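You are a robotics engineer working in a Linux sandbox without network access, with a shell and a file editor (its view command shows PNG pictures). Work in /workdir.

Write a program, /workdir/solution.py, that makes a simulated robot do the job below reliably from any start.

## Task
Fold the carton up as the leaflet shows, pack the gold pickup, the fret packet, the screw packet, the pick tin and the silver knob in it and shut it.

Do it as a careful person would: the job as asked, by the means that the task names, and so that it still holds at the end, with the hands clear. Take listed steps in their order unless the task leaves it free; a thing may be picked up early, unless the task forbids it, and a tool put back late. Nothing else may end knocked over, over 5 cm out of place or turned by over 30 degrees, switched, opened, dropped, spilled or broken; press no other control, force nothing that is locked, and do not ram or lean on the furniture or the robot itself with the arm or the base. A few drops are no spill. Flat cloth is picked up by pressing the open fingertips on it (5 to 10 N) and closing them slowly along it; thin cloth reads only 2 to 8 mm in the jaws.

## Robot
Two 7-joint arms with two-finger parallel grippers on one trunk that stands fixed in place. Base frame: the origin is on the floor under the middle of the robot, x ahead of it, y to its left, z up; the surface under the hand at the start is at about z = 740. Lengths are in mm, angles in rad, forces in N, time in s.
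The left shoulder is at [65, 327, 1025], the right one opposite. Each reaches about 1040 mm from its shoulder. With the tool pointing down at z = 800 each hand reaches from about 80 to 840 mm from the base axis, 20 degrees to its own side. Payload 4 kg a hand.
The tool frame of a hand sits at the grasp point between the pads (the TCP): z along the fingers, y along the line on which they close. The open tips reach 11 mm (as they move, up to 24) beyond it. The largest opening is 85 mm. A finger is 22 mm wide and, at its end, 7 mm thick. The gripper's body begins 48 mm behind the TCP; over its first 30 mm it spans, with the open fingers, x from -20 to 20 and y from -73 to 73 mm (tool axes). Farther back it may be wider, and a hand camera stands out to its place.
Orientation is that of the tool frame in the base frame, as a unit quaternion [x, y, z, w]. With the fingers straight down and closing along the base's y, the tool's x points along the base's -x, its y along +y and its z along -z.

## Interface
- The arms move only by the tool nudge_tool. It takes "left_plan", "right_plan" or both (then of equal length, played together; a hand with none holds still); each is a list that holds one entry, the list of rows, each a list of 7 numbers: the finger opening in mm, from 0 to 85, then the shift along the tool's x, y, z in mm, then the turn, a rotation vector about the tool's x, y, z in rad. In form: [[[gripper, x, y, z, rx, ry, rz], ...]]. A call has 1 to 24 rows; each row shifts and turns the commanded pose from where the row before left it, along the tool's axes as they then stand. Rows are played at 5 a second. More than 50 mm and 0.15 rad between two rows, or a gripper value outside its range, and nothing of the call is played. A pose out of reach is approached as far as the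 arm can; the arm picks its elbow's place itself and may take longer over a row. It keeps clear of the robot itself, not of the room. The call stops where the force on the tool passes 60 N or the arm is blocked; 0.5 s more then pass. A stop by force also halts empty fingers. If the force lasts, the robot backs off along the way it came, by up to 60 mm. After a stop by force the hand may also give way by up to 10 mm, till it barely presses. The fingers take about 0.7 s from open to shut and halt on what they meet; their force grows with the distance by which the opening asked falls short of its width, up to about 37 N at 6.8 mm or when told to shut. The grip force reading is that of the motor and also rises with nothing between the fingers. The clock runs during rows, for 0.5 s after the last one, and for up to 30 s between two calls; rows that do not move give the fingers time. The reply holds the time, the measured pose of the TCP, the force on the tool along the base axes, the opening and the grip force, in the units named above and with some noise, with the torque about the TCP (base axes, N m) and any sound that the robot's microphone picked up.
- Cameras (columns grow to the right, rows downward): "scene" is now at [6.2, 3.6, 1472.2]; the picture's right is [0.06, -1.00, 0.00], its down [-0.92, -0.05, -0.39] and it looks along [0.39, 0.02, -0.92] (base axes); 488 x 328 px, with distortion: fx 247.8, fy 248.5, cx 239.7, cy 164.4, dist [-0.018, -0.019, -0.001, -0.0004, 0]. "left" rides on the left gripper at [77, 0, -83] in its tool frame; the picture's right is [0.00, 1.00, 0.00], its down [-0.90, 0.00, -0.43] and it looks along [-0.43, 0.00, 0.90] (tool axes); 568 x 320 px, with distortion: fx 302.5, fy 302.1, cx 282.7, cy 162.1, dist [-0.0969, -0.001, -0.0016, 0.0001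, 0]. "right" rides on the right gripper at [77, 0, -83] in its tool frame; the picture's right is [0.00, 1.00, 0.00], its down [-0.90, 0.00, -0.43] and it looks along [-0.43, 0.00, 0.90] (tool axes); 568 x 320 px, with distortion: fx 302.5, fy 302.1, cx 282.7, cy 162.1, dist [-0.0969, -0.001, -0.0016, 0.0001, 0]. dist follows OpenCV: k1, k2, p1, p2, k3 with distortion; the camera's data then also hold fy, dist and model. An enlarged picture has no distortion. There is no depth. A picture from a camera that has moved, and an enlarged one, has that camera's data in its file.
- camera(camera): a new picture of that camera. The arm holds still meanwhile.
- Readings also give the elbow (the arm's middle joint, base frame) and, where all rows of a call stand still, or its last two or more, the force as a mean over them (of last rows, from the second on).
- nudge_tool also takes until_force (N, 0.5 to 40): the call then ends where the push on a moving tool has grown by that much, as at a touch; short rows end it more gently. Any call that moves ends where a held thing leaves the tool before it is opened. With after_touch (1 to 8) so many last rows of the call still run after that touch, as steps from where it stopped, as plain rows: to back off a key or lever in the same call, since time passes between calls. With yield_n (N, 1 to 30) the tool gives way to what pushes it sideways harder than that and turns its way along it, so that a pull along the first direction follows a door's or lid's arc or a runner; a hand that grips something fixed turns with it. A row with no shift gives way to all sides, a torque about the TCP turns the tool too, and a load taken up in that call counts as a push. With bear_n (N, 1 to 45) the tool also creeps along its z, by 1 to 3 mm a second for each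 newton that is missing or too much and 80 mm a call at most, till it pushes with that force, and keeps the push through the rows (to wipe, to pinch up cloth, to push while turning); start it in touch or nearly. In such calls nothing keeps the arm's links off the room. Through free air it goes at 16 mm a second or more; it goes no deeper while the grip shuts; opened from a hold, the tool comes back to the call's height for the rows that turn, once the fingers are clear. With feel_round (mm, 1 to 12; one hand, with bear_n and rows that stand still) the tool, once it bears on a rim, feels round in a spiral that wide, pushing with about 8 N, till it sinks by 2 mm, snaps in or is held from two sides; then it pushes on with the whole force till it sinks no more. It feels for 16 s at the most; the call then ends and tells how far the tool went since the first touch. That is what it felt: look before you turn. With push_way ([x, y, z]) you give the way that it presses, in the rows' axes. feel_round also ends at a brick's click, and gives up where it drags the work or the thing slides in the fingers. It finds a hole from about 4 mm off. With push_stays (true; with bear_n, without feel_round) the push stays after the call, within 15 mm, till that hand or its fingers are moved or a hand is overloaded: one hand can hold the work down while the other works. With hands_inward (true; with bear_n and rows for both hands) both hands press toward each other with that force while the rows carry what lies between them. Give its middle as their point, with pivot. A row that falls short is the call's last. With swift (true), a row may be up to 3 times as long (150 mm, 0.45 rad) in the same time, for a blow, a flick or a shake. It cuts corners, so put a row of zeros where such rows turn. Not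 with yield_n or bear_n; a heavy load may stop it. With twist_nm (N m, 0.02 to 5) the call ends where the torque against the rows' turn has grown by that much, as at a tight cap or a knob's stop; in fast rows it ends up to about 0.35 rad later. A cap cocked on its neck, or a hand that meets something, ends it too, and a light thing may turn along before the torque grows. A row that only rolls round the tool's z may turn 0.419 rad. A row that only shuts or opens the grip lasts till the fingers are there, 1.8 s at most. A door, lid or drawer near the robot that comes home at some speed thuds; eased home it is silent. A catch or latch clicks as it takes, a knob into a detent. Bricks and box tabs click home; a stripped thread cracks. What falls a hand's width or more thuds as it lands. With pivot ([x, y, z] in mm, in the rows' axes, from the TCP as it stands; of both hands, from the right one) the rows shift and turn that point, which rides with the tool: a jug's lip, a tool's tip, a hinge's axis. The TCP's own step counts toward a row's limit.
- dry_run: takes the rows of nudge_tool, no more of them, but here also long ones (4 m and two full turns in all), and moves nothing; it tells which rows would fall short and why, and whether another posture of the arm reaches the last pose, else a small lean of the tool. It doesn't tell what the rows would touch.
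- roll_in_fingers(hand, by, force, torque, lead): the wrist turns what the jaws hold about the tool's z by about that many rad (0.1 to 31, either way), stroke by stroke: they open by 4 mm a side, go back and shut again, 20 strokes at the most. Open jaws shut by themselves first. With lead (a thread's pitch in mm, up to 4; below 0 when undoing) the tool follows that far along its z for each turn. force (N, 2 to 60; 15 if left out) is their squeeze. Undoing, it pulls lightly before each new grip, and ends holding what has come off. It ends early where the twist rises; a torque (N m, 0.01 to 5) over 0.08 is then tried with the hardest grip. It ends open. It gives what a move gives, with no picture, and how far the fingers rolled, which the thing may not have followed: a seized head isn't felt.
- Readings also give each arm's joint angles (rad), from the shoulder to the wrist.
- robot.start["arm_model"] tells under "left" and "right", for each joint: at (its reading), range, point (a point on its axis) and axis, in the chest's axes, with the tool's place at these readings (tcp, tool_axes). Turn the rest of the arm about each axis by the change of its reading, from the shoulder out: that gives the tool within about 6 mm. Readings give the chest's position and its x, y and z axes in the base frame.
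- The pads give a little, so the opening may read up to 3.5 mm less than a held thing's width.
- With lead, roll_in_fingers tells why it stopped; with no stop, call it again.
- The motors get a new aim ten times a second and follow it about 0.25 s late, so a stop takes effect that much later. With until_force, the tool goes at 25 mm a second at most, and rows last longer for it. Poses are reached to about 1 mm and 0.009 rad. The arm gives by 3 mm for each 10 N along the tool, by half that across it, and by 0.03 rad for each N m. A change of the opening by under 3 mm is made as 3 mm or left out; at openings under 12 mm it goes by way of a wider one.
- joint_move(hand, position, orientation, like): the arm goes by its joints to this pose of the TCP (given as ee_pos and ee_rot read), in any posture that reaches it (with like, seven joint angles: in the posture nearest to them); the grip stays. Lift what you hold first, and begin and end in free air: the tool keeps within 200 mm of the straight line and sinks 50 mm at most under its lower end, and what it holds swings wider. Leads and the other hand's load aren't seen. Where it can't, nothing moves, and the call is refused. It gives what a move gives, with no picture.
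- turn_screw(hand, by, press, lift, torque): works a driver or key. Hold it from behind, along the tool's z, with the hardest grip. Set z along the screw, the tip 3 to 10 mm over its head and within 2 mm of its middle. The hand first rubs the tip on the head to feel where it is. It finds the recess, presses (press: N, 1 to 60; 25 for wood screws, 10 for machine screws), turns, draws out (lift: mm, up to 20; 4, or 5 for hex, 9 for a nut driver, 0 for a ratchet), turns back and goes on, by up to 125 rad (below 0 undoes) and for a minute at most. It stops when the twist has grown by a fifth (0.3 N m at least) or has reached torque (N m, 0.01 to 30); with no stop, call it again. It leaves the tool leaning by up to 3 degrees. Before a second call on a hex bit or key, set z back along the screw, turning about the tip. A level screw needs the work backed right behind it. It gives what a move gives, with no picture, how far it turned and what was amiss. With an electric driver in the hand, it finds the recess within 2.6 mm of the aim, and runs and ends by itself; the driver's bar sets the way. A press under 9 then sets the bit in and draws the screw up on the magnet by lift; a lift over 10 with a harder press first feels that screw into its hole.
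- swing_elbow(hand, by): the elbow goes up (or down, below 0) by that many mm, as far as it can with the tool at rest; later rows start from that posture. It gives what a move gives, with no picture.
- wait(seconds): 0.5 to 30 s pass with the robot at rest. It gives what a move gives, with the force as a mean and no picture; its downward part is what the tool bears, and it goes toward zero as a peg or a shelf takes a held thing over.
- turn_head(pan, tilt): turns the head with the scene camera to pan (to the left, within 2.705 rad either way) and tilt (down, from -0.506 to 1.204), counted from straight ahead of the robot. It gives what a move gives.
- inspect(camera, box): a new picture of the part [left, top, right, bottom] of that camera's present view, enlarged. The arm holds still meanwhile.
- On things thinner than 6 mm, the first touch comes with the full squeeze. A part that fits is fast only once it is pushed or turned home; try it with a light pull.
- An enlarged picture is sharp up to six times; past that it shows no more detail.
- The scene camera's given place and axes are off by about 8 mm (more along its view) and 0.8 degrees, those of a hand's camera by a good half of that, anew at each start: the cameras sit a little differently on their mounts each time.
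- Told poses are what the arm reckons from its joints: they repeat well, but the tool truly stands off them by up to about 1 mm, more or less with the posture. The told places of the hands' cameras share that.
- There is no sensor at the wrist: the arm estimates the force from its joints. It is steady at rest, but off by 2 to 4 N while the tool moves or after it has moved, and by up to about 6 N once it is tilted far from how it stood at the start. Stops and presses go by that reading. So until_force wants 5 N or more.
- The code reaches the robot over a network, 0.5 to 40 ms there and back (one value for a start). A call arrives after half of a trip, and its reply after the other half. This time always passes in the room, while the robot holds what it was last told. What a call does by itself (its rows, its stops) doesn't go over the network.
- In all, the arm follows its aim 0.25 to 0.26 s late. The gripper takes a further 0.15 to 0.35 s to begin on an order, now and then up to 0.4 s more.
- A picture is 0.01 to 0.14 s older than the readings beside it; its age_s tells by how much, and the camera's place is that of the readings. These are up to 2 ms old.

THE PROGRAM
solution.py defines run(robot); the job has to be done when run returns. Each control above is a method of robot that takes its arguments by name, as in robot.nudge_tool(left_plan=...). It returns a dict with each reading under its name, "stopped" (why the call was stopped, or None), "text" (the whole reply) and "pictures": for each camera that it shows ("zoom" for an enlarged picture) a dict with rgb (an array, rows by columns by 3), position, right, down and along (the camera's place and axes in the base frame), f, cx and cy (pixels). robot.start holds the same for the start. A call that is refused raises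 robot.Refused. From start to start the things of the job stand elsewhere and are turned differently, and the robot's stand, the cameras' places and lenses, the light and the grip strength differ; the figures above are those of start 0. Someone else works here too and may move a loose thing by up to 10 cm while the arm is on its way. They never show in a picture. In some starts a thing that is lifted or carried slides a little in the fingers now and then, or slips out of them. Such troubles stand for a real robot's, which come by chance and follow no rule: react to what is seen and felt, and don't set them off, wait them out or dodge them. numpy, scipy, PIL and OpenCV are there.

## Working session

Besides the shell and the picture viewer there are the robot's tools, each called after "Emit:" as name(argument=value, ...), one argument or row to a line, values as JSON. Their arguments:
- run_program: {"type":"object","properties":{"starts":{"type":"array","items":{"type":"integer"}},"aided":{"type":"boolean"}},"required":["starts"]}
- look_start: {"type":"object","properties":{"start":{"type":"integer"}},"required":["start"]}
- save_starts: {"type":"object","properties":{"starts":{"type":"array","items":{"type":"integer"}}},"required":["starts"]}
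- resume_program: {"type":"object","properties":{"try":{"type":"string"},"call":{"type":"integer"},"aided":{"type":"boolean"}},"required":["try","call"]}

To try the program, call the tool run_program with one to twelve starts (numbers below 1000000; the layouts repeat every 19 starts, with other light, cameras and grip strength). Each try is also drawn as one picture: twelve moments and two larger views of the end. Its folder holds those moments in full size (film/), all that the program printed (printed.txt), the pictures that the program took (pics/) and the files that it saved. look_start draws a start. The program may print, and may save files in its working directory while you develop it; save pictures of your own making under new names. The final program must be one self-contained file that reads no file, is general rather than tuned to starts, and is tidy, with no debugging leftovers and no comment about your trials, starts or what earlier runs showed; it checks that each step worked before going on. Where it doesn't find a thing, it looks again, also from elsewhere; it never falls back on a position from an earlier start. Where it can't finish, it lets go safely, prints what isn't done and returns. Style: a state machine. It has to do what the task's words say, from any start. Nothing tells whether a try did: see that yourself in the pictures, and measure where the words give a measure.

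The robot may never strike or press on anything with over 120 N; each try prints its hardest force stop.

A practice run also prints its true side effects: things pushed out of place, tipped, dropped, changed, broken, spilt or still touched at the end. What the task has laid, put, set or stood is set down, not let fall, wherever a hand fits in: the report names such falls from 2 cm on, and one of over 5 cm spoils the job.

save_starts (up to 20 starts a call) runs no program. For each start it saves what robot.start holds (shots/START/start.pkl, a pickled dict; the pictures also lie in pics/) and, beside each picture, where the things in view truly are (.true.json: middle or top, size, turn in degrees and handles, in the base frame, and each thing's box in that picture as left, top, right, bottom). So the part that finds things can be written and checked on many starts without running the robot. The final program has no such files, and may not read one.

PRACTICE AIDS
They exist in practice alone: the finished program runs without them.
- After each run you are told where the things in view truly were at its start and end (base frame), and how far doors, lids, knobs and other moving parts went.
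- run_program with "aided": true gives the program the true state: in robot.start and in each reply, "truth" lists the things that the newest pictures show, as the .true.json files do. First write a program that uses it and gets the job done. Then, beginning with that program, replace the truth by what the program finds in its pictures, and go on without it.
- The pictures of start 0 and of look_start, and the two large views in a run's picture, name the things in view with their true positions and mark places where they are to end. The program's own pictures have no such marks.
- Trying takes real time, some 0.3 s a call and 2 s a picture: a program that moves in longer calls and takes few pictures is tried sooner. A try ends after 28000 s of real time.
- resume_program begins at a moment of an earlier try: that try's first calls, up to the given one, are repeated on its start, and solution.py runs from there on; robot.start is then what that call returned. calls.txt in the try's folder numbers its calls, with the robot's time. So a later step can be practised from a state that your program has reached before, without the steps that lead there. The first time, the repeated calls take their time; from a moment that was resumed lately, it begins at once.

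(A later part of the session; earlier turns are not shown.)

```bash
cd /workdir; cat src/d_items.py src/e_moves.py
```

```text
# ---------------------------------------------------------------- the things to pack

class Kind(NamedTuple):
    size: tuple
    round: bool
    colour: str
    slot: tuple


KINDS = {"fret packet": Kind((30, 70, 18), False, "teal", (-3.5, 12)),
         "gold pickup": Kind((37, 69, 23), False, "yellow", (-58, 16)),
         "pick tin": Kind((44, 44, 17), True, "red", (55, 28)),
         "screw packet": Kind((36, 50, 20), False, "yellow", (55, -24)),
         "silver knob": Kind((19, 19, 20), True, "silver", (-52, -34))}

# Least and greatest log(green / red) and log(green / blue), counted from those of the table.
COLOURS = {"teal": ((0.05, -1.0), (2.0, -0.12)), "yellow": ((-0.68, 0.36), (-0.2, 2.0)),
           "red": ((-3.0, -0.4), (-0.6, 0.2)), "silver": ((-0.36, -0.35), (-0.12, 0.02))}


class Item(NamedTuple):
    """A thing as it lies: place is x, y and the direction of its width."""
    name: str
    place: np.ndarray
    size: tuple
    match: float = 0.0

    @property
    def round(self):
        return KINDS[self.name].round and abs(self.size[0] - self.size[1]) < 3

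    def outline(self, margin=0.0):
        a, b = self.size[0] / 2 + margin, self.size[1] / 2 + margin
        around = np.arange(0, 360, 30)
        return a * np.c_[cos(around), sin(around)] if self.round else band(a, -b, a, b)

    def solid(self, margin=0.0):
        return Frame(*self.place).point(prism(self.outline(margin), 0, self.size[2]))

    def showing(self, margin=0.0):
        """The part that stands out in pictures: the knob's side mirrors whatever it stands on."""
        if KINDS[self.name].colour == "silver":
            return Frame(*self.place).point(prism(self.outline(margin), 14.5, 17))
        return self.solid(margin)


def climb(score, start, steps):
    """Maximises a function by trying steps along each axis and halving them."""
    best, value, steps = np.array(start, float), score(start), np.array(steps, float)
    while steps[0] > 0.4:
        trials = [best + s * move for move in np.diag(steps) if move.any() for s in (1, -1)]
        values = [score(trial) for trial in trials]
        if max(values) > value:
            best, value = trials[np.argmax(values)], max(values)
        else:
            steps /= 2
    return best


def fit_item(picture, item, own, plain):
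    """Lays a thing's shape over the pixels that may belong to it and rates the match."""
    middle = Frame(*item.place).point([0, 0, 10])
    half = int((20 + item.size[1] * 0.8) * picture.scale(middle))
    corner = np.round(picture.project(middle)).astype(int) - half
    window = np.dstack(np.meshgrid(*(c + np.arange(2 * half) for c in corner)))
    own, body = picture.sample(own, window), picture.sample(own | plain, window)
    clutter = np.maximum(body, 0.5 * picture.sample(~picture.table & ~picture.card, window, 2))

    def mask(place, margin=0.0):
        return hulls(own.shape, [picture.project(item._replace(place=place).showing(margin)) - corner]) > 0

    def score(place):
        inside = mask(place)
        return (body[inside] + 0.2 * own[inside]).sum() / max(inside.sum(), 1) + 0.3 * body[inside].sum() / (body.sum() + 1)

    starts = [item.place] if item.round else [item.place + [0, 0, a] for a in range(0, 180, 15)]
    place = climb(score, max(starts, key=score), (4, 4, 0 if item.round else 8))
    inside, ring = mask(place), mask(place, 8) & ~mask(place, 3)
    if not mask(place, -3).any() or not ring.any():
        return item
    match = 2 * body[inside].mean() - 1 - clutter[ring].mean() - 2 * max(0.0, 0.25 - own[inside].mean())
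    if KINDS[item.name].colour == "silver":
        # Unlike the other small parts, the dome has a highlight, no hole and no dark skirt. In the box it mirrors card.
        light, card = picture.sample(picture.light, window, 1), picture.sample(picture.card, window)
        light /= np.median((light / (1 + 0.4 * card))[ring])
        dim, middling, peak = np.percentile(light[mask(place, -3)], [10, 50, 100])
        match += 0.1 + 2 * (card * (1 - body))[inside].mean() * card[ring].mean() ** 0.5
        match -= 2 * max(0.0, 1 - dim) + 0.7 * max(0.0, 2 - peak) + 2 * max(0.0, 1.35 - peak / middling)
        match -= 3 * (light[mask(place, 3)] < 0.55).mean()
    return item._replace(place=place, match=float(match))


def find_items(picture, carton_cover, allowed, expected, least):
    """The best match for each thing whose place is allowed, with no patch given to two of them.

    A thing that is expected at a place is known there by its shape, even where glare washes out its colour.
    """
    near_carton = cv2.dilate(carton_cover, np.ones((5, 5), np.uint8)) > 0
    foreground = ~picture.table & ~(picture.card & near_carton)
    masks = {colour: foreground & (cv2.inRange(picture.tone, *bounds) > 0) for colour, bounds in COLOURS.items()}
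    masks["silver"] &= picture.light > 0.9 * cv2.blur(picture.light, (61, 61))
    plain = foreground & ~masks["teal"] & ~masks["yellow"] & ~masks["red"]
    fits = [fit_item(picture, item._replace(match=0.0), masks[KINDS[item.name].colour], plain) for item in expected]
    fits = [fit._replace(match=fit.match + np.clip(0.6 - fit.match, 0, 0.25)) for fit in fits]
    for name, kind in KINDS.items():
        own, (w, l, h) = masks[kind.colour], kind.size
        patches = cv2.morphologyEx(own.astype(np.uint8), cv2.MORPH_OPEN, np.ones((3, 3), np.uint8))
        _, _, stats, middles = cv2.connectedComponentsWithStats(patches)
        for area, middle in zip(stats[1:, cv2.CC_STAT_AREA], middles[1:]):
            point = picture.ground(middle, h * 0.7)
            if not allowed(point) or not 0.1 < area / picture.scale(point) ** 2 / (w * l) < 5:
                continue
            fit = fit_item(picture, Item(name, np.r_[point[:2], 0], kind.size), own, plain)
            fits.append(fit)
            if 0.1 < fit.match < 0.7 and kind.colour != "silver":
                tipped = fit_item(picture, fit._replace(size=(h, l, w)), own, plain)
                fits.append(tipped._replace(match=tipped.match - 0.15))
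    found = {}
    for fit in sorted(fits, key=lambda f: -f.match):
        taken = any(np.linalg.norm(fit.place[:2] - other.place[:2]) < 22 for other in found.values())
        if fit.match > least and fit.name not in found and not taken and allowed(fit.place):
            found[fit.name] = fit
    return found


# ---------------------------------------------------------------- the hands' ways round the carton

class Pin(NamedTuple):
    """Where and how shut fingers hold the card down. They lean away from the push that they have to bear."""
    point: tuple
    lean: tuple
    roll: float = 0.0

    def way(self, frame, depth):
        return [frame.poke(np.array([*self.point, CARD + z]), [0, 0, 1], self.lean, self.roll)
                for z in (75, 12, *np.linspace(5, -depth, 5), -depth)]


class Edge(NamedTuple):
    """How a flat panel is taken up by its edge, and where the other hand pins the card meanwhile."""
    hand: str
    hinge: tuple
    width: float
    roll: float
    leans: tuple
    pin: Pin


EDGES = {"inner wall": Edge("right", (20, -119.5), FRONT_EDGE - 119.5, -90, (20, 20), Pin((-3, 45), (-3, 30))),
         "flap": Edge("left", (-30, FLAP_Y), FLAP, 90, (14, 14), Pin((-24, 140), (6, -22), -120)),
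         **{h + " side": Edge(h, (s * SIDE_X, 15), SIDE_HEIGHT, 0, (18, 30), Pin((s * 4, -18), (-s * 25, -6)))
            for h, s in SIGN.items()},
         **{h + " wing": Edge(h, (s * WING_X, 195), WING, 90 - 90 * s, (18, 30), Pin((-s * 5, 175), (-s * 25, -6)))
            for h, s in SIGN.items()}}


def pad_at(frame, name, distance, z, lean=6.5, gap=36):
    """The outer finger's pad at this distance beyond a panel's crease."""
    edge, out = EDGES[name], np.array(PANELS[name].outward)
    return frame.pose([*(edge.hinge + distance * out), z], lean * out, edge.roll, gap, out)


def load_way(frame, name, press):
    """The pad comes down beside the cut edge and presses against it."""
    w = EDGES[name].width
    return [pad_at(frame, name, w + d, z)
            for d, z in ((6, 30), (6, 5), (6, -1.5), (6, -1.5), (1, -1.5), (-2, -1.5), (-press, -1.5), (-press, -1.5))]


def flick_way(frame, name, press):
    """The pad swings the edge up by friction, far enough to leave the crease bent."""
    w = EDGES[name].width
    r = w - press
    return ([pad_at(frame, name, r * cos(a), (r + 4) * sin(a)) for a in (17, 36, 56)]
            + [pad_at(frame, name, r * cos(56), w + 12, 10)])


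def under_way(frame, name, angle=30):
    """The pad goes round the edge of a panel that stands at this angle, and in under it."""
    w, lean = EDGES[name].width, EDGES[name].leans[0]
    beyond = w * cos(max(angle, 30)) + 17
    return [pad_at(frame, name, d, z, lean) for d, z in ((beyond, w + 12), (beyond, 4), (min(beyond, w - 10), 4))]


def arc_way(frame, name, angles):
    """The pad follows the panel's outer face through these crease angles."""
    r = EDGES[name].width - 10
    return [pad_at(frame, name, r * cos(a) + MID * sin(a), MID + r * sin(a) - MID * cos(a),
                   np.interp(a, [40, 100], EDGES[name].leans)) for a in angles]


def ear_way(frame, sx, sy, angles):
    """Shut fingers swing an ear of a standing side inward."""
    way = []
    for a in angles:
        along, normal = np.array([-sx * sin(a), sy * cos(a)]), np.array([sx * cos(a), sy * sin(a)])
        tip = [sx * SIDE_X, sy * EAR_Y] + 44 * along + normal * (MID + abs(normal) @ [12, TIP_HALF_WIDTH])
        way.append(frame.pose([*tip, 12], (0, sy * np.interp(a, [0, 90], [0, 10]))))
    return way


def face_point(angles, name, y):
    """A point on the middle line of a panel's outer face, and that face's normal."""
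    point, beyond = fold(angles, name, np.array([[0, y, 0], [0, y, -1.0]]))
    return point, beyond - point


def inner_wall_point(wall, top, r):
    return face_point({"front wall": wall, "wall top": top, "inner wall": top}, "inner wall", -LID_Y - WALL_TOP - r)


def front_way(frame):
    """The front finger's pad stands the front wall up by the inner wall."""
    return [frame.pose(inner_wall_point(wall, top, 32)[0] + [20, 0, 0], (0, -lean), -90, 40, (0, -1))
            for wall, top, lean in ((10, 5, 20), (20, 10, 20), (30, 14, 20), (42, 19, 20), (54, 23, 22), (66, 28, 26),
                                    (78, 33, 30), (88, 38, 30), (88, 45, 30))]


def roll_way(frame, half_rolled):
    """The back finger rolls the inner wall over while the front finger keeps the front wall upright."""
    def by_back(y, z, lean, gap):
        return frame.pose([40, y, z], (0, -lean), -90, gap, (0, 1))

    def by_front(wall, off=0.0):
        point, normal = face_point({"front wall": wall}, "front wall", -BASE_Y - 24)
        return frame.pose(point + off * normal + [40, 0, 0], (0, -32), -90, 62, (0, -1))

    way = []
    for wall, top, lean, r in ((46, 18, 25, 34), (58, 23, 25, 35), (70, 28, 25, 36), (80, 32, 25, 36), (90, 37, 25, 36),
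                               (90, 45, 22, 36), (90, 52, 18, 35), (90, 60, 12, 32), (90, 68, 6, 28)):
        point, normal = inner_wall_point(wall, top, r)
        _, y, z = point + normal * TIP_THICKNESS * max(0, -normal @ [0, cos(lean), sin(lean)])
        way += [by_back(y, z, lean, min(50, (y + 71) / cos(lean)) if top > 35 else 50)] * 2
    if half_rolled:
        way = [by_front(45, 14).shifted(frame.vector(0, -22, 90)), by_front(45, 14).shifted(frame.vector(0, -22, 35)),
               by_front(45, 14)] + [by_front(wall) for wall in (45, 60, 75, 88)] + way[12:]
    else:
        way = [by_back(-145, 115, 15, 50), by_back(-145, 64, 20, 50)] + way
    # The inner wall is given time to yield at each depth, or else the jaws would jam on it.
    return way + [by_back(y, z, 0, 22) for y, z in ((-52, 38), (-50, 30), (-48.5, 20), (-48.5, 14), (-48.5, 9)) for _ in range(4)]


def over_front(frame, x, z, gap, rock=0.0):
    """The jaws astride the doubled front wall."""
    return frame.pose([x, -BASE_Y + WALL_TOP / 2, z], (rock, 0), -90, gap)


def on_front(frame, z):
    """Shut fingers on the wall top's left end, leaning away from the other hand."""
    return frame.poke(np.array([-75, -BASE_Y + WALL_TOP / 2, z]), [0, 0, 1], (-35, 0))


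def at_wing(frame, slope, wing, outer=0.0, inner=0.0, slant=28):
    """The jaws on the left wing, which serves as the handle of the lid at this slope.

    The two pads stand off the wing's faces by outer and inner, and the wrist leans toward the flap by slant.
    """
    flat = [-WING_X - 16, 186, MID + (inner - outer) / 2] + np.array([[0, 0, 0], [-cos(slant), sin(slant), 0], [0, 0, 1]])
    tip, behind, inside = fold({"back wall": slope, "left wing": wing}, "left wing", flat)
    y, z, gap = inside - tip, tip - behind, outer + inner
    return Pose(frame.point(tip - z * tip_reach(gap)), frame.R @ np.c_[np.cross(y, z), y, z], gap)


def behind_lid(frame, x, angles, lean, roll):
    """Shut fingers behind the lid's far end as lid and back wall swing up as one."""
    way = []
    for a in angles:
        y, z = [BASE_Y, MID] + 174 * np.array([cos(a), sin(a)]) - 20 * np.array([sin(lean), cos(lean)])
        way.append(frame.poke(np.array([x, y, max(z, 3)]), [0, cos(lean), -sin(lean)], (0, lean), roll))
    return way


def on_lid(frame, x, back, lid, lean, roll):
    """Shut fingers on the lid's outer face."""
    point, normal = face_point({"back wall": back, "lid": lid}, "lid", LID_Y + 106)
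    return frame.poke(point + [x, 0, 0], normal, (0, lean), roll)


def on_flap(frame, lid, flap, off=0.0, shift=0.0):
    """The rear edge of the shut fingertips on the flap's outer face."""
    point, normal = face_point({"back wall": 90, "lid": lid, "flap": flap}, "flap", FLAP_Y + 27)
    return rear_edge(frame, *(point + off * normal + [0, shift, 0])[1:])


def rear_edge(frame, y, z):
    return frame.pose([0, y - TIP_HALF_WIDTH * cos(10), z - TIP_HALF_WIDTH * sin(10)], (0, -10))


def astride_lid(frame, lid, back=0.0):
    """One fingertip backs the back wall while the other holds the lid down."""
    rear = np.array([0, BASE_Y + MID + back, 35.0])
    point, normal = face_point({"back wall": 90, "lid": lid}, "lid", LID_Y)
    lean = 90 - lid + np.degrees(np.arcsin((point - rear) @ normal / 70))
    return frame.pose(rear, (0, lean), 90, 70, (0, 1))
```

```bash
cd /workdir; cat src/f_plan.py
```

```text
# ---------------------------------------------------------------- planning

def distance_to(mask):
    return ndimage.distance_transform_edt(mask == 0) * CELL if mask.any() else np.full(mask.shape, 1e3)


def footprint(solids):
    return hulls(GRID.shape[:2], [cells(s) for s in solids])


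def lookup(field, points):
    column, row = np.moveaxis(np.round(cells(points)).astype(int), -1, 0)
    return field[np.clip(row, 0, field.shape[0] - 1), np.clip(column, 0, field.shape[1] - 1)]


def placed(places, points):
    """Flat points of the carton at each of many places."""
    c, s = cos(places[..., 2:]), sin(places[..., 2:])
    x, y = np.transpose(points)
    return np.stack([places[..., :1] + c * x - s * y, places[..., 1:2] + s * x + c * y], -1)


class TableMap:
    """Distances to the table's edge, to the things that must stay put and to the things to pack."""

    def __init__(self, picture, frame, angles, items):
        self.frame, self.items = frame, items
        self.solids = [frame.point(s) for s in slabs(angles)]
        pixels = picture.project(GRID)
        table = picture.sample(picture.table, pixels) > 0.5
        known = picture.sample(picture.cover(self.solids + [item.solid() for item in items.values()]), pixels) > 0
        top = hulls(table.shape, [np.argwhere(self.large(ndimage.binary_opening(table), 150))[:, ::-1]])
        self.edge = distance_to(1 - top) - distance_to(top)
        fixed = ndimage.binary_opening((self.edge > 10) & ~table & (distance_to(known) > 9), np.ones((2, 2)))
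        self.low, self.tall = distance_to(fixed), distance_to(self.large(fixed, 900))
        self.to_item = {name: distance_to(footprint([item.solid()])) for name, item in items.items()}
        walls = np.vstack([frame.point(fold(angles, name, prism(spread_over(panel.outline, 5), MID)))
                           for name, panel in PANELS.items()])
        self.walls = spatial.KDTree(np.vstack([walls[walls[:, 2] > TABLE + 6], [0, 0, 0]]))

    @staticmethod
    def large(mask, least):
        labels = ndimage.label(mask)[0]
        return mask & (np.bincount(labels.ravel()) >= least)[labels]

    def room(self, pose, apart_from):
        """The least gap between a hand and anything but the named thing."""
        half, tip = pose.gap / 2, tip_reach(pose.gap)
        between = [(0, y, tip - 7, 7) for y in np.linspace(-half, half, 9)]
        fingers = [(x, s * (half + y), tip + z, r) for s in (1, -1) for x, y, z, r in FINGER_BALLS]
        balls = np.array(between + fingers + HAND_BALLS)
        middles, radii = balls[:, :3] @ pose.R.T + pose.p, balls[:, 3]
        height = middles[:, 2] - radii - TABLE
        near = np.min([lookup(field, middles) for name, field in self.to_item.items() if name != apart_from]
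                      + [lookup(self.low, middles)], 0)
        gaps = np.minimum(np.maximum(near - radii, height - 26), lookup(self.tall, middles) - radii)
        return min(gaps.min(), (self.walls.query(middles)[0] - radii).min(), height[-len(HAND_BALLS):].min())


# The hand as balls: x, y, z and radius in the tool's axes, those of a finger counted from its pad's end.
FINGER_BALLS = [(-5, 5, -7, 7), (5, 5, -7, 7), (0, 6, -25, 11), (0, 16, -50, 17)]
HAND_BALLS = [(0, 55, -62, 20), (0, -55, -62, 20), (0, 0, -90, 42), (0, 0, -140, 48), (0, 0, -200, 48),
              (0, 0, -260, 48), (80, 0, -100, 24), (55, 30, -153, 28), (55, -30, -153, 28), (-45, 0, -104, 22)]


class Site(NamedTuple):
    """What a stage of the work asks of the carton's place. Points are in the carton's frame."""
    ideal: tuple
    least: tuple
    most: tuple
    clear: list
    headroom: list
    carried: list
    extremes: list


def strip(a, b):
    return list(np.linspace(a, b, int(np.linalg.norm(np.subtract(b, a)) / 15) + 2))


HOME = Frame(0, 0, 0)
BLANK_SITE = Site((465, 165, -90), (440, 20, -106), (530, 270, -76),
                  clear=strip((-180, -110), (-180, 110)) + strip((180, -110), (180, 110)) + strip((0, -195), (40, -195)),
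                  headroom=strip((-200, 190), (200, 190)),
                  carried=[(5, -180), (35, -180), (-162, 0), (-162, 30), (162, 0), (162, 30), (-95, -90), (95, -90),
                           (-110, 230), (110, 230)],
                  extremes=[("right", ear_way(HOME, 1, 1, [140])[0]), ("left", ear_way(HOME, -1, -1, [90])[0]),
                            ("left", HOME.pose([-3, 45, 0], (-3, 30))), ("right", under_way(HOME, "inner wall")[1])])
BOX_SITE = Site((395, 180, -90), (360, 40, -102), (430, 270, -78),
                clear=strip((-160, 100), (-160, 220)) + strip((160, 100), (160, 220)) + strip((-60, 305), (0, 305)),
                headroom=strip((-160, 340), (70, 340)) + strip((-240, 230), (240, 230)),
                carried=[(-100, -68), (100, -68), (-148, 182), (-148, 208), (148, 182), (148, 208), (-30, 297)],
                extremes=[("left", at_wing(HOME, 0, 90)), ("left", at_wing(HOME, 0, 55)), ("right", HOME.pose([-58, 16, 30])),
                          ("right", flick_way(HOME, "right wing", 10)[2]), ("left", HOME.pose([-96, 130, 110], (4, -37))),
                          ("right", HOME.pose([0, -85, 15], (12, -12)))])


class Route:
    """The best place for a stage of the work and a clear way there for the carton."""

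    def __init__(self, table, site, goal=None):
        self.table, self.site, start = table, site, table.frame.place
        shape = footprint(table.solids)
        border = max(cv2.findContours(shape, cv2.RETR_EXTERNAL, cv2.CHAIN_APPROX_NONE)[0], key=len)[::4, 0]
        self.border = table.frame.local(GRID[border[:, 1], border[:, 0]])[:, :2]
        self.to_items = np.min([*table.to_item.values(), np.full(shape.shape, 1e3)], 0)
        steps = np.array([10.0, 10.0, 4.0])
        origin = start if goal is None else goal
        ranges = [o + d * np.arange(np.floor((min(a, s) - o) / d) - 3, np.ceil((max(b, s) - o) / d) + 4)
                  for a, b, s, o, d in zip(site.least, site.most, start, origin, steps)]
        nodes = np.stack(np.meshgrid(*ranges, indexing="ij"), -1)
        index = np.arange(nodes[..., 0].size).reshape(nodes.shape[:3])
        nodes = nodes.reshape(-1, 3)
        a = np.concatenate([np.delete(index, -1, k).ravel() for k in range(3)])
        b = np.concatenate([np.delete(index, 0, k).ravel() for k in range(3)])
        toll = 1 + self.risk(nodes)
        graph = sparse.csr_matrix(((toll[a] + toll[b]) / 2, (a, b)), shape=(len(nodes),) * 2)
        first = np.linalg.norm((nodes - start) / steps, axis=1).argmin()
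        cost, before = sparse.csgraph.dijkstra(graph, False, first, return_predecessors=True)
        if goal is None:
            ends = np.flatnonzero(((nodes >= site.least) & (nodes <= site.most)).all(1))
            way = [ends[np.argmin(0.05 * cost[ends] + self.unfitness(nodes[ends]))]]
        else:
            way = [np.linalg.norm(nodes - goal, axis=1).argmin()]
        while way[-1] != first:
            way.append(before[way[-1]])
        self.way, self.goal = nodes[way[::-1]], nodes[way[0]]

    def risk(self, places):
        border = placed(places, self.border)
        fixed, loose, edge = (lookup(f, border).min(-1) for f in (self.table.low, self.to_items, self.table.edge))
        return np.maximum(0, 22 - fixed) ** 2 + 0.5 * np.maximum(0, 18 - loose) + 0.3 * np.maximum(0, -40 - edge)

    def unfitness(self, places):
        table, site = self.table, self.site
        clear = placed(places, np.vstack([self.border, site.clear]))
        lacks = [18 - lookup(table.low, clear), 12 - lookup(table.tall, placed(places, site.headroom)),
                 12 - lookup(table.edge, placed(places, site.carried))]
        for hand, pose in site.extremes:
            wrist = pose.drawn(WRIST).p
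            over = placed(places, [wrist[:2]])
            stretch = np.hypot(np.linalg.norm(over - SHOULDER[hand][:2], axis=-1), wrist[2] - SHOULDER[hand][2])
            lacks += [stretch - MOST_STRETCH, LEAST_STRETCH - stretch, TRUNK - np.linalg.norm(over, axis=-1),
                      UPPER_ARM - np.linalg.norm(over - SHOULDER[OTHER[hand]][:2], axis=-1)]
        crowding = sum(np.clip(20 - lookup(field, clear).min(-1), 0, 10) for field in table.to_item.values())
        return ((((places - site.ideal) / [20, 45, 6]) ** 2).sum(-1) + 0.4 * crowding
                + sum(0.15 * np.maximum(0, lack.max(-1)) ** 2 for lack in lacks))

    def leg(self, longest):
        """The farthest place on the way that a straight move of this length reaches as safely."""
        start, risks = self.table.frame.place, self.risk(self.way)
        for i in range(len(self.way) - 1, 0, -1):
            if self.risk(np.linspace(start, self.way[i], 15)).max() <= risks[:i + 1].max() + 2:
                break
        else:
            i = min(1, len(self.way) - 1)
        move = self.way[i] - start
        return start + move * min(1, longest / max(travel(move), 1))

    def swept(self):
        """The cells that the carton and the hands will need."""
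        last = np.vstack([self.border, self.site.clear])
        return footprint([*placed(self.way, self.border), placed(self.goal, last)])

    def in_the_way(self):
        """The things that the carton would come nearer to than is safe."""
        last = placed(self.goal, np.vstack([self.border, self.site.clear]))
        inside = footprint([self.table.frame.point(prism(self.border, 0))])
        names = []
        for name, field in self.table.to_item.items():
            gaps = lookup(field, placed(self.way, self.border)).min(-1)
            on_card = lookup(inside, self.table.items[name].place) and gaps[0] > 14
            if on_card or lookup(field, last).min() < 10 or gaps.min() < min(6, gaps[0] - 3):
                names.append(name)
        return names


def travel(move):
    """The length of a move of the carton, its turn included."""
    return float(np.hypot(*move[:2]) + 1.6 * abs(move[2]))


def drag_points(table, goal):
    """Where on the blank the left and the right finger best draw it to a place.

    A finger grips card only a little better than the table does, and the table holds a panel by its corners.
    """
    places = np.array([table.frame.place, goal])
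    points = np.clip([panel.outline.mean(0) for panel in PANELS.values()], [-120, -140], [120, 260])
    at = placed(places, points)
    drive = np.linalg.norm(at[1] - at[0], axis=1)
    drag = np.array([np.linalg.norm(np.subtract(*placed(places, panel.outline)), axis=1).mean() for panel in PANELS.values()])
    lack = {}
    for hand in HANDS:
        stretch = np.linalg.norm(at - SHOULDER[hand][:2], axis=-1)
        lack[hand] = np.clip([stretch - 640, LEAST_STRETCH + 20 - stretch, 290 - at[..., 0], 25 - lookup(table.edge, at),
                              110 - lookup(table.tall, at), 0.2 * (stretch - 450)], 0, None).max(1).sum(0)
    apart = at[:, :, None] - at[:, None]
    crowding = np.clip([130 - apart[..., 1], 200 - np.linalg.norm(apart, axis=-1)], 0, None).max(1).sum(0)
    cost = (drag[:, None] + drag) / (drive[:, None] + drive + 1e-6) + (lack["left"][:, None] + lack["right"] + 3 * crowding) / 300
    return dict(zip(HANDS, points[list(np.unravel_index(cost.argmin(), cost.shape))]))


class Grasp(NamedTuple):
    """A way to take a thing: the direction in which the jaws close, the lean and the openings."""
    item: Item
    yaw: float
    lean: tuple
    width: float
    gap: float

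    @property
    def upright(self):
        return self.lean == (0, 0) and self.width == self.item.size[0]

    def pose(self, place=None, yaw=None, floor=0.0):
        frame = Frame(*(self.item.place if place is None else place)[:2], self.yaw if yaw is None else yaw)
        z = floor + 4.5 + TIP_HALF_WIDTH * abs(sin(self.lean[1])) + (self.width / 2 + 5) * abs(sin(self.lean[0]))
        return frame.pose([0, z * np.tan(np.radians(self.lean[1])) - 10 * sin(self.lean[1]), z], self.lean,
                          gap=self.width).opened(self.gap)


def in_reach(pose):
    return LEAST_STRETCH < pose.stretch("right") < MOST_STRETCH and np.hypot(*pose.drawn(WRIST).p[:2]) > TRUNK


def best_grasp(table, item):
    """The cost and the grasp by which the right hand takes a thing most safely."""
    if item.round:
        ways = [(yaw, item.size[0]) for yaw in range(-90, -290, -15)]
    else:
        ways = [(wrap(item.place[2] + 90 * k, -290), item.size[k % 2]) for k in range(4)]
    options = []
    for yaw, width in ways:
        for lean in ((side, pitch) for side in (0, -8, 8) for pitch in range(-50, 51, 5)):
            effort = (abs(lean[1]) + 3 * abs(lean[0]) + 30 * (lean != (0, 0)) + 45 * (width != item.size[0])
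                      + abs(yaw + 110) / 60)
            options += [(effort + 10 * (spare < 20), Grasp(item, yaw, lean, width, min(85, width + spare)))
                        for spare in (26, 12) if yaw <= -80]
    best = (np.inf, None)
    for effort, grasp in sorted(options, key=lambda option: option[0]):
        if effort >= best[0]:
            break
        pose = grasp.pose()
        if in_reach(pose) and in_reach(pose.raised(80)):
            room = min(table.room(pose.raised(dz), item.name) for dz in (0, 40, 80))
            best = min(best, (effort + max(0, 8 - room) ** 2 + 300 * (room < -4), grasp), key=lambda option: option[0])
    return best


def free_spot(table, grasp, needed):
    """The nearest place with room round it, off the needed cells, from which a thing is easy to take."""
    others = [field for name, field in table.to_item.items() if name != grasp.item.name]
    room = np.min([table.low, table.tall - 60, table.edge + 15, distance_to(needed), *others], 0)
    room -= grasp.item.size[1] / 2
    upright = np.linalg.norm(GRID[..., :2] - SHOULDER["right"][:2], axis=-1)
    cost = (np.linalg.norm(GRID[..., :2] - grasp.item.place[:2], axis=-1) + 0.5 * np.maximum(0, 45 - room) ** 2
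            + 20 * np.maximum(0, abs(upright - 490) - 170))[::3, ::3]
    for point in GRID[::3, ::3].reshape(-1, 3)[np.argsort(cost, None)[:400]]:
        pose = grasp.pose(point)
        if in_reach(pose) and in_reach(pose.raised(80)) and lookup(room, point) > 10 \
                and table.room(pose, grasp.item.name) > 5:
            return point
    raise Hitch(f"there is no free place for the {grasp.item.name}")
```

```bash
cd /workdir; sed -n 1,400p src/g_job.py
```

```text
# ---------------------------------------------------------------- the job

SIDES = [h + " side" for h in HANDS]
FRONT_EARS = [h + " front ear" for h in HANDS]
BACK_EARS = [h + " back ear" for h in HANDS]
WINGS = [h + " wing" for h in HANDS]
FRONT = ["front wall", "wall top", "inner wall"]
LOCKED = {**dict.fromkeys(SIDES, 89.0), **dict.fromkeys(FRONT_EARS, 90.0), **dict(zip(FRONT, (90.0, 80.0, 100.0)))}

# The ways in which a panel, with those that hang on it, may stand when nothing holds it.
SHAPES = {name: [{name: a} for a in (0, 15, 30, 38, 46, 54, *range(62, 113, 2))] for name in PANELS}
SHAPES["flap"] = [{"flap": a} for a in (0, 12, 35, 48)]
SHAPES["front wall"] = [dict(zip(FRONT, shape)) for shape in (
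    (0, 0, 0), (0, 20, 0), (90, 80, 100),
    *((a, *b) for a in range(12, 67, 3) for b in ((27, 6), (40, 7), (55, 10), (52, 45), (33, 70))))]
SHAPES["back wall"] = ([{"back wall": a, "lid": b} for a in range(0, 90, 4) for b in range(0, 61, 10)]
                       + [{"back wall": a, "lid": b} for a in (82, 86, 89) for b in range(68, 99, 2)])

# The ways in which the carton may rest once the back wall has been raised: on its base, or rocked onto its lid.
STANCES = [{"base": a, "back wall": b, "lid": c}
           for a, b, c in ((0, 0, 0), (0, 20, 0), (0, 40, 0), (0, 52, 25), (0, 87, 50), (37, 37, 0))]
TILTS = [{"base": a, "back wall": a, "lid": 0} for a in np.arange(26, 50, 1.5)]

TABLE_CORNERS = np.array([[x, y, TABLE] for x in (190, 1000) for y in (-540, 540)])


class GiveUp(Exception):
    """The job can't be finished."""


class Job:
    """The state machine. A state looks, does one thing that is still due and names the next state."""

    def __init__(self, robot):
        self.arms = Arms(robot)
        self.eyes = Eyes(self.arms)
        self.frame, self.goal, self.table = None, None, None
        self.angles, self.springy, self.packed, self.glimpsed = {}, set(), {}, {}
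        self.tries, self.clamping, self.pinning, self.holding = {}, None, None, None

    def run(self, state):
        try:
            while state:
                try:
                    state = state()
                except (Hitch, self.arms.robot.Refused) as hitch:
                    print(f"{state.__name__}: {hitch}")
                    self.attempt("recovering in " + state.__name__, 8)
                    self.withdraw()
        except GiveUp as reason:
            names = [s.__name__ for s in self.stages()]
            print(f"Gave up: {reason}. Not done: {', '.join(names[names.index(state.__name__):])}.")
        self.withdraw()

    def stages(self):
        return [self.survey, self.place_blank, self.fold_sides, self.fold_ears, self.raise_front,
                self.lock_front, self.place_box, self.raise_back_wall, self.crease_lid, self.stand_up,
                self.pack, self.check_packing, self.shut]

    def attempt(self, what, limit):
        """Counts the tries at something, from 0."""
        self.tries[what] = self.tries.get(what, -1) + 1
        if self.tries[what] >= limit:
            raise GiveUp(f"{what} failed {limit} times")
        return self.tries[what]

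    # -- getting out of the way and looking

    def withdraw(self):
        """Puts back what is held, lets go and lifts the hands clear, last the one that pins the card."""
        for retry in range(4):
            try:
                grasp, self.holding = self.holding, None
                if grasp and self.holds(grasp):
                    self.set_down(grasp, [self.arms.aim["right"].above(100)], grasp.pose(floor=0.3))
                if self.clamping:
                    pose = self.arms.aim[self.clamping]
                    self.arms.move(self.clamping, [pose.opened(min(85, self.arms.gap(self.clamping) + 16))] * 4)
                    self.clamping = None
                for hand in sorted(HANDS, key=lambda h: h == self.pinning, reverse=retry % 2 == 1):
                    pose = self.arms.aim[hand]
                    if pose.p[2] < TABLE + 200:
                        self.arms.move(hand, [pose.drawn(40), pose.drawn(40).above(200)])
                return
            except (Hitch, self.arms.robot.Refused):
                continue

    @staticmethod
    def far_pose(hand):
        return Frame(300, -450 * SIGN[hand]).pose([0, 0, 300], roll=-30 * SIGN[hand])

    def near_pose(self, hand):
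        x, y, _ = self.frame.place
        return Frame(min(x, 450), y + 230 if hand == "left" else min(y - 260, -70)).pose([0, 0, 190])

    def park(self, far=False):
        """Takes the hands out of the scene camera's view of the carton, or of the whole table."""
        ways = {}
        for hand, pose in self.arms.aim.items():
            goal = self.far_pose(hand) if far else self.near_pose(hand)
            if np.linalg.norm(pose.p - goal.p) > 20:
                clear = pose.above(215 if self.angles.get("back wall") else 125)
                ways[hand] = [clear, clear.shifted([0, -SIGN[hand] * 70, 20]), goal]
        if ways:
            self.arms.fly(ways)
        for hand in filter(self.arms.twisted, HANDS):
            self.arms.fly({hand: [self.far_pose(hand)]})
            self.arms.jump(hand, self.far_pose(hand))

    @property
    def rocked(self):
        return self.angles.get("base", 0) > 0

    def loose(self, name):
        """Whether a panel's angle has to be measured. The table keeps the lid of a rocked carton flat."""
        return name in self.springy and not (self.rocked and name in ("back wall", "lid"))

    def steady_panels(self):
        """The panels that lie flat or are locked, so that their outline tells the carton's place."""
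        steady = []
        for name, panel in PANELS.items():
            if not self.loose(name) and (not panel.parent or panel.parent in steady):
                steady.append(name)
        return steady

    def solids(self):
        return [self.frame.point(s) for s in slabs(self.angles)]

    def carton_view(self):
        corners = np.vstack(self.solids())
        return self.eyes.view(np.vstack([corners + [d, d, 0] for d in (-30, 30)]))

    def locate(self):
        """Finds the carton, near its last place or else anywhere, and gives the picture."""
        for retry in range(4):
            if retry or self.frame is None:
                self.park(far=True)
                self.eyes.turn_head((0.0, 0.0, 0.15, -0.15)[retry], 0.98)
                guess = self.frame.place if self.frame else np.array([450.0, 150.0, -90.0])
                yaws = guess[2] + (np.arange(-40, 40, 5.0) if self.angles else np.arange(-180, 180, 5.0))
                shapes = [self.angles] + [{**self.angles, **stance} for stance in STANCES if "lid" in self.springy]
                found = [(*search_carton(self.eyes.whole, shape, guess, yaws), shape) for shape in shapes]
                place, _, self.angles = max(found, key=lambda option: option[1])
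                self.frame = Frame(*place)
            picture = self.carton_view()
            shapes = [{**self.angles, **tilt} for tilt in (TILTS if self.rocked else [{}])]
            fits = [(*fit_outline([picture], self.frame.place, shape, self.steady_panels()), shape) for shape in shapes]
            place, share, shape = max(fits, key=lambda option: option[1])
            if share > 0.5:
                self.frame, self.angles = Frame(*place), shape
                return picture
        raise GiveUp("the carton can't be found")

    def look(self, *names):
        """Finds the carton again and measures these creases."""
        self.park()
        picture = self.locate()
        for name in filter(self.loose, names):
            self.angles.update(best_shape(picture, self.frame, self.angles, SHAPES[name]))

    def calibrate(self):
        """The blank serves as a target: first for the right hand's camera, then for the scene camera."""
        lower = 15 * (self.attempt("calibrating the cameras", 8) % 3)
        before, pictures = self.frame.place, []
        for x, y, roll in ((0, -70, 0), (-50, 30, -90), (40, 110, -180)):
            over = Frame(*np.clip(self.frame.point([x, y, 0])[:2], [380, -200], [700, 210]))
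            self.arms.fly({"right": [over.pose([0, 0, 230 - lower], roll=roll, gap=85).reined("right")] * 2})
            pictures.append(self.eyes.shoot("right"))
        self.park(far=True)
        scene = self.locate()
        if travel(self.frame.place - before) > 3:
            return False
        place, _ = fit_outline(pictures, before, {}, spans=(40, 25, 12))
        place, share = fit_outline(pictures, place, {}, free_mount=True, spans=(12, 5, 3, 3))
        scene.camera.mount[:3] += scene.axes[:, :2] @ (place - before)[:2]
        _, scene_share = fit_outline([scene], place, {}, free_place=False, free_mount=True, spans=(20, 10, 5, 3))
        if share < 0.3 or scene_share < 0.5:
            for camera in self.eyes.cameras.values():
                camera.mount = np.zeros(6)
            return False
        self.frame = Frame(*place)
        return True

    def in_box(self, point):
        x, y, _ = self.frame.local([*point[:2], TABLE])
        return self.angles.get("front wall") == LOCKED["front wall"] and abs(x) < SIDE_X and abs(y) < BASE_Y

    def sight(self, picture, allowed, expected=(), least=0.55):
        return find_items(picture, picture.cover(self.solids()), allowed, expected, least)

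    def map_table(self):
        """Finds the carton, the things to pack that are still on the table and whatever else is there."""
        self.park(far=True)
        self.locate()
        picture = self.eyes.view(TABLE_CORNERS, 2)
        self.table = TableMap(picture, self.frame, self.angles, {})
        items = {**self.glimpsed, **self.sight(picture, self.on_table)}
        self.table = TableMap(picture, self.frame, self.angles, {n: items[n] for n in items if n not in self.packed})

    def on_table(self, point):
        return lookup(self.table.edge, point) > -10 and not self.in_box(point)

    def scan_table(self, names):
        """Looks for things from elsewhere, with the hand's camera."""
        for x, y, roll in ((330, -330, -20), (330, -60, 0), (470, -150, -90), (450, 60, -45)):
            if not all(name in self.glimpsed for name in names):
                self.arms.move("right", [Frame(x, y).pose([0, 0, 330], roll=roll, gap=85)] * 2)
                seen = self.sight(self.eyes.shoot("right"), self.on_table)
                self.glimpsed.update({name: seen[name] for name in names if name in seen})

    # -- handling the card

    def pin(self, hand, pin, depth, first):
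        """One hand presses the card to the table while the other comes to hover over its first pose."""
        def wide(h, pose):
            inward = max(0.0, 120 - SIGN[h] * self.frame.local(pose.p)[0])
            return pose.above(125).shifted(self.frame.vector(SIGN[h] * inward, 0, 0))

        down = pin.way(self.frame, depth)
        self.pinning = hand
        self.arms.go({hand: [wide(hand, down[0])] + down, OTHER[hand]: [wide(OTHER[hand], first), first.above(100)]})
        self.arms.trim(OTHER[hand])
        if self.arms.lag(hand)[2] > depth + 8:
            raise Hitch("the pinning finger stands on something")

    def take_up(self, name, press):
        """Pins the card and brings a finger under a panel, flicking its edge up first if it lies flat."""
        edge, frame, angle = EDGES[name], self.frame, self.angles.get(name, 0)
        holder, load, under = OTHER[edge.hand], load_way(frame, name, press), under_way(frame, name, angle)
        flat = angle < 25
        self.pin(holder, edge.pin, 16, load[0] if flat else under[0])
        self.springy.add(name)
        if flat:
            pinned = self.arms.aim[holder]
            braced = pinned.shifted(frame.vector(*PANELS[name].outward, 0) * 6)
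            self.arms.go({edge.hand: load, holder: [pinned] * 5 + [braced]})
            self.arms.move(edge.hand, flick_way(frame, name, press))
            self.arms.go({edge.hand: under, holder: [pinned]})
        else:
            self.arms.move(edge.hand, under)

    def crease(self, name, end, seconds):
        """Folds a panel well past where it is to stay, since card springs back."""
        retry = self.attempt("creasing the " + name, 6)
        hand = EDGES[name].hand
        self.take_up(name, (10, 12, 8)[retry % 3])
        self.arms.move(hand, arc_way(self.frame, name, [*np.linspace(20, end, int(end / 15)), end, end]))
        if seconds:
            self.arms.wait(seconds)
        back = arc_way(self.frame, name, np.linspace(end, 0.5 * end - 5, 5)[1:])
        away = back[-1].shifted(self.frame.vector(*PANELS[name].outward, 0) * 14)
        self.arms.move(hand, back + [away, away.raised(60)])
        self.angles[name] = 0.55 * end

    def crease_ear(self, name, end, seconds):
        self.attempt("folding the " + name, 5)
        hand = name.split()[0]
        sx, sy = SIGN[hand], PANELS[name].outward[1]
        first = self.angles.get(name, 0) - 45
        way = ear_way(self.frame, sx, sy, [first, *np.linspace(first + 20, end, int((end - first) / 18)), end])
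        self.pin(OTHER[hand], Pin((-sx * 15, -sy * 22), (-sx * 18, -sy * 10)), 9, way[0])
        self.springy.add(name)
        self.arms.move(hand, way)
        if seconds:
            self.arms.wait(seconds)
        back = ear_way(self.frame, sx, sy, [end - 20, 110, 90, 70, 58])
        self.arms.move(hand, back + [back[-1].raised(70)])
        self.angles[name] = 0.53 * end

    def pinch_wing(self, slope, wing):
        self.clamping = "left"
        self.arms.move("left", [at_wing(self.frame, slope, wing)] * 5)
        if not 1.2 < self.arms.gap("left") < 8:
            raise Hitch("the jaws missed the left wing")

    def beside_wing(self):
        return self.frame.pose([-160, 190, 190], roll=150, gap=14)

    def release_wing(self, slope, wing):
        free = at_wing(self.frame, slope, wing, 7, 7)
        self.arms.fly({"left": [free] * 4 + [free.drawn(45), self.beside_wing()]})
        self.clamping = None

    def rock(self):
        """Rocks the carton about its back crease, from its base onto its lid or the other way."""
        self.attempt("rocking the carton", 12)
        back, wing = self.angles["back wall"], max(55, self.angles["left wing"])
        start, end = (0, back + 2) if self.rocked else (back, 0)
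        wide = at_wing(self.frame, start, wing, 20, 20)
        self.arms.fly({"left": [self.beside_wing(), wide.drawn(55), wide.drawn(55)]})
        self.arms.move("left", [wide], step=25)
        self.pinch_wing(start, wing)
        self.arms.move("left", [at_wing(self.frame, slope, wing) for slope in np.linspace(start, end, 12)])
        self.angles["base"] = 0 if self.rocked else back
        self.release_wing(end, wing)

    def drag_blank(self, goal):
        """Two fingers draw the blank over the table. The arms give, so they go a little farther."""
        start, points = self.frame.place, drag_points(self.table, goal)
        move = (goal - start) * (1.05 + 3 / max(5, travel(goal - start)))

        def finger(hand, u, z):
            x, y = placed(start + u * move, [points[hand]])[0]
            return Frame(x, y, -90 + (u - 0.5) * move[2]).pose([0, 0, z], (SIGN[hand] * 8, 0))

        slide = np.linspace(0, 1, int(travel(move) / 5) + 3)
        self.arms.fly({h: [finger(h, 0, z) for z in (110, 55, 55)] for h in HANDS})
        self.arms.go({h: [finger(h, 0, z) for z in (14, 7, 2, -1)] + [finger(h, u, -1) for u in slide]
                      + [finger(h, 1, -1), finger(h, 1, 60)] for h in HANDS})
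        self.frame = Frame(*goal)

    def pull_box(self, goal):
        """The right hand slides the box over the table by its front wall."""
        self.arms.fly({"right": [over_front(self.frame, 0, z, 40) for z in (130, 75, 75)]})
        self.clamping = "right"
        self.arms.move("right", [over_front(self.frame, 0, 25, gap) for gap in (40, 40, 5, 5, 5, 5)])
        if not 5.5 < self.arms.gap("right") < 16:
            raise Hitch("the jaws missed the front wall")
        self.frame = Frame(*goal)
        self.arms.move("right", [over_front(self.frame, 0, 25, 5)] * 2, step=12)
        self.arms.move("right", [over_front(self.frame, 0, z, 40) for z in (25, 25, 25, 25, 100)])
        self.clamping = None

    def bring(self, site, mover, longest):
        """Does one step toward having the carton at a fit place, and tells whether it is there."""
        self.attempt("placing the carton", 30)
        self.map_table()
        route = Route(self.table, site, self.goal)
        self.goal = route.goal
        blocking = [self.table.items[name] for name in route.in_the_way()]
        if blocking:
            self.set_aside(self.approach(blocking), route.swept())
            return False
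        miss = self.goal - self.frame.place
        if np.hypot(*miss[:2]) < 7 and abs(miss[2]) < 2.5:
            self.goal = None
            del self.tries["placing the carton"]
            return True
        mover(route.leg(longest))
        return False

    # -- handling the things to pack

    def choose(self, items):
        cost, grasp = min((best_grasp(self.table, item) for item in items), key=lambda option: option[0])
        if cost > 300:
            raise Hitch("no way to grasp the " + " or the ".join(item.name for item in items))
        return grasp

    def approach(self, items):
        """Brings the hand over the thing that is easiest to take and corrects the grasp by a close look."""
        grasp = self.choose(items)
        item, hover = grasp.item, grasp.pose().raised(80).opened(85)
        self.attempt("taking the " + item.name, 10)
        self.glimpsed.pop(item.name, None)
        self.arms.fly({"right": [hover.above(260).reined("right"), hover, hover]})
        seen = self.sight(self.eyes.shoot("right"), lambda p: np.linalg.norm(p[:2] - item.place[:2]) < 30, [item])
        if item.name not in seen:
            raise Hitch(f"the {item.name} is no longer where it was seen")
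        seen = seen[item.name]
        swing = 0 if seen.round else wrap(seen.place[2] - item.place[2], -90, 180)
        if abs(swing) > 15 or seen.size != item.size or np.linalg.norm(seen.place[:2] - item.place[:2]) > 10:
            return self.choose([seen])
        return grasp._replace(item=seen, yaw=grasp.yaw + swing)

    def pick(self, grasp):
        arms, pose = self.arms, grasp.pose()
        arms.fly({"right": [pose.raised(80), pose.raised(45), pose.raised(32)]})
        if arms.move("right", [pose, pose], step=10, until_force=9) and arms.measured("right").p[2] > pose.p[2] + 5:
            raise Hitch(f"a finger met something beside the {grasp.item.name}")
        self.clamping = "right"
        arms.move("right", [pose.opened(grasp.width - 9)] * 5)
        self.check_hold(grasp)
        self.holding = grasp
        arms.move("right", [arms.aim["right"].raised(dz) for dz in (15, 60)], carrying=True)

    def holds(self, grasp):
        return -4.5 < self.arms.gap("right") - grasp.width < 5

    def check_hold(self, grasp):
        if not self.holds(grasp):
            raise Hitch(f"the {grasp.item.name} isn't in the jaws")

    def set_down(self, grasp, via, pose):
        """Carries the held thing over these poses to its place and lets go once it rests there."""
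        arms, squeeze = self.arms, grasp.width - 9
        arms.fly({"right": [p.opened(squeeze) for p in (*via, pose.raised(62), pose.raised(62))]}, carrying=True)
        self.check_hold(grasp)
        arms.move("right", [pose.opened(squeeze)] * 2, step=12, carrying=True, until_force=8)
        self.check_hold(grasp)
        if arms.measured("right").p[2] > pose.p[2] + 30:
            raise Hitch(f"the {grasp.item.name} met something on its way down")
        self.holding = None
        rest = arms.aim["right"].opened(min(85, grasp.width + 7))
        arms.move("right", [rest] * 4 + [rest.raised(25), rest.raised(110)])
        self.clamping = None

    def over_lid(self, pose):
        """The poses that lift a carried thing over the raised lid, if it isn't to the box's right on its way there."""
```

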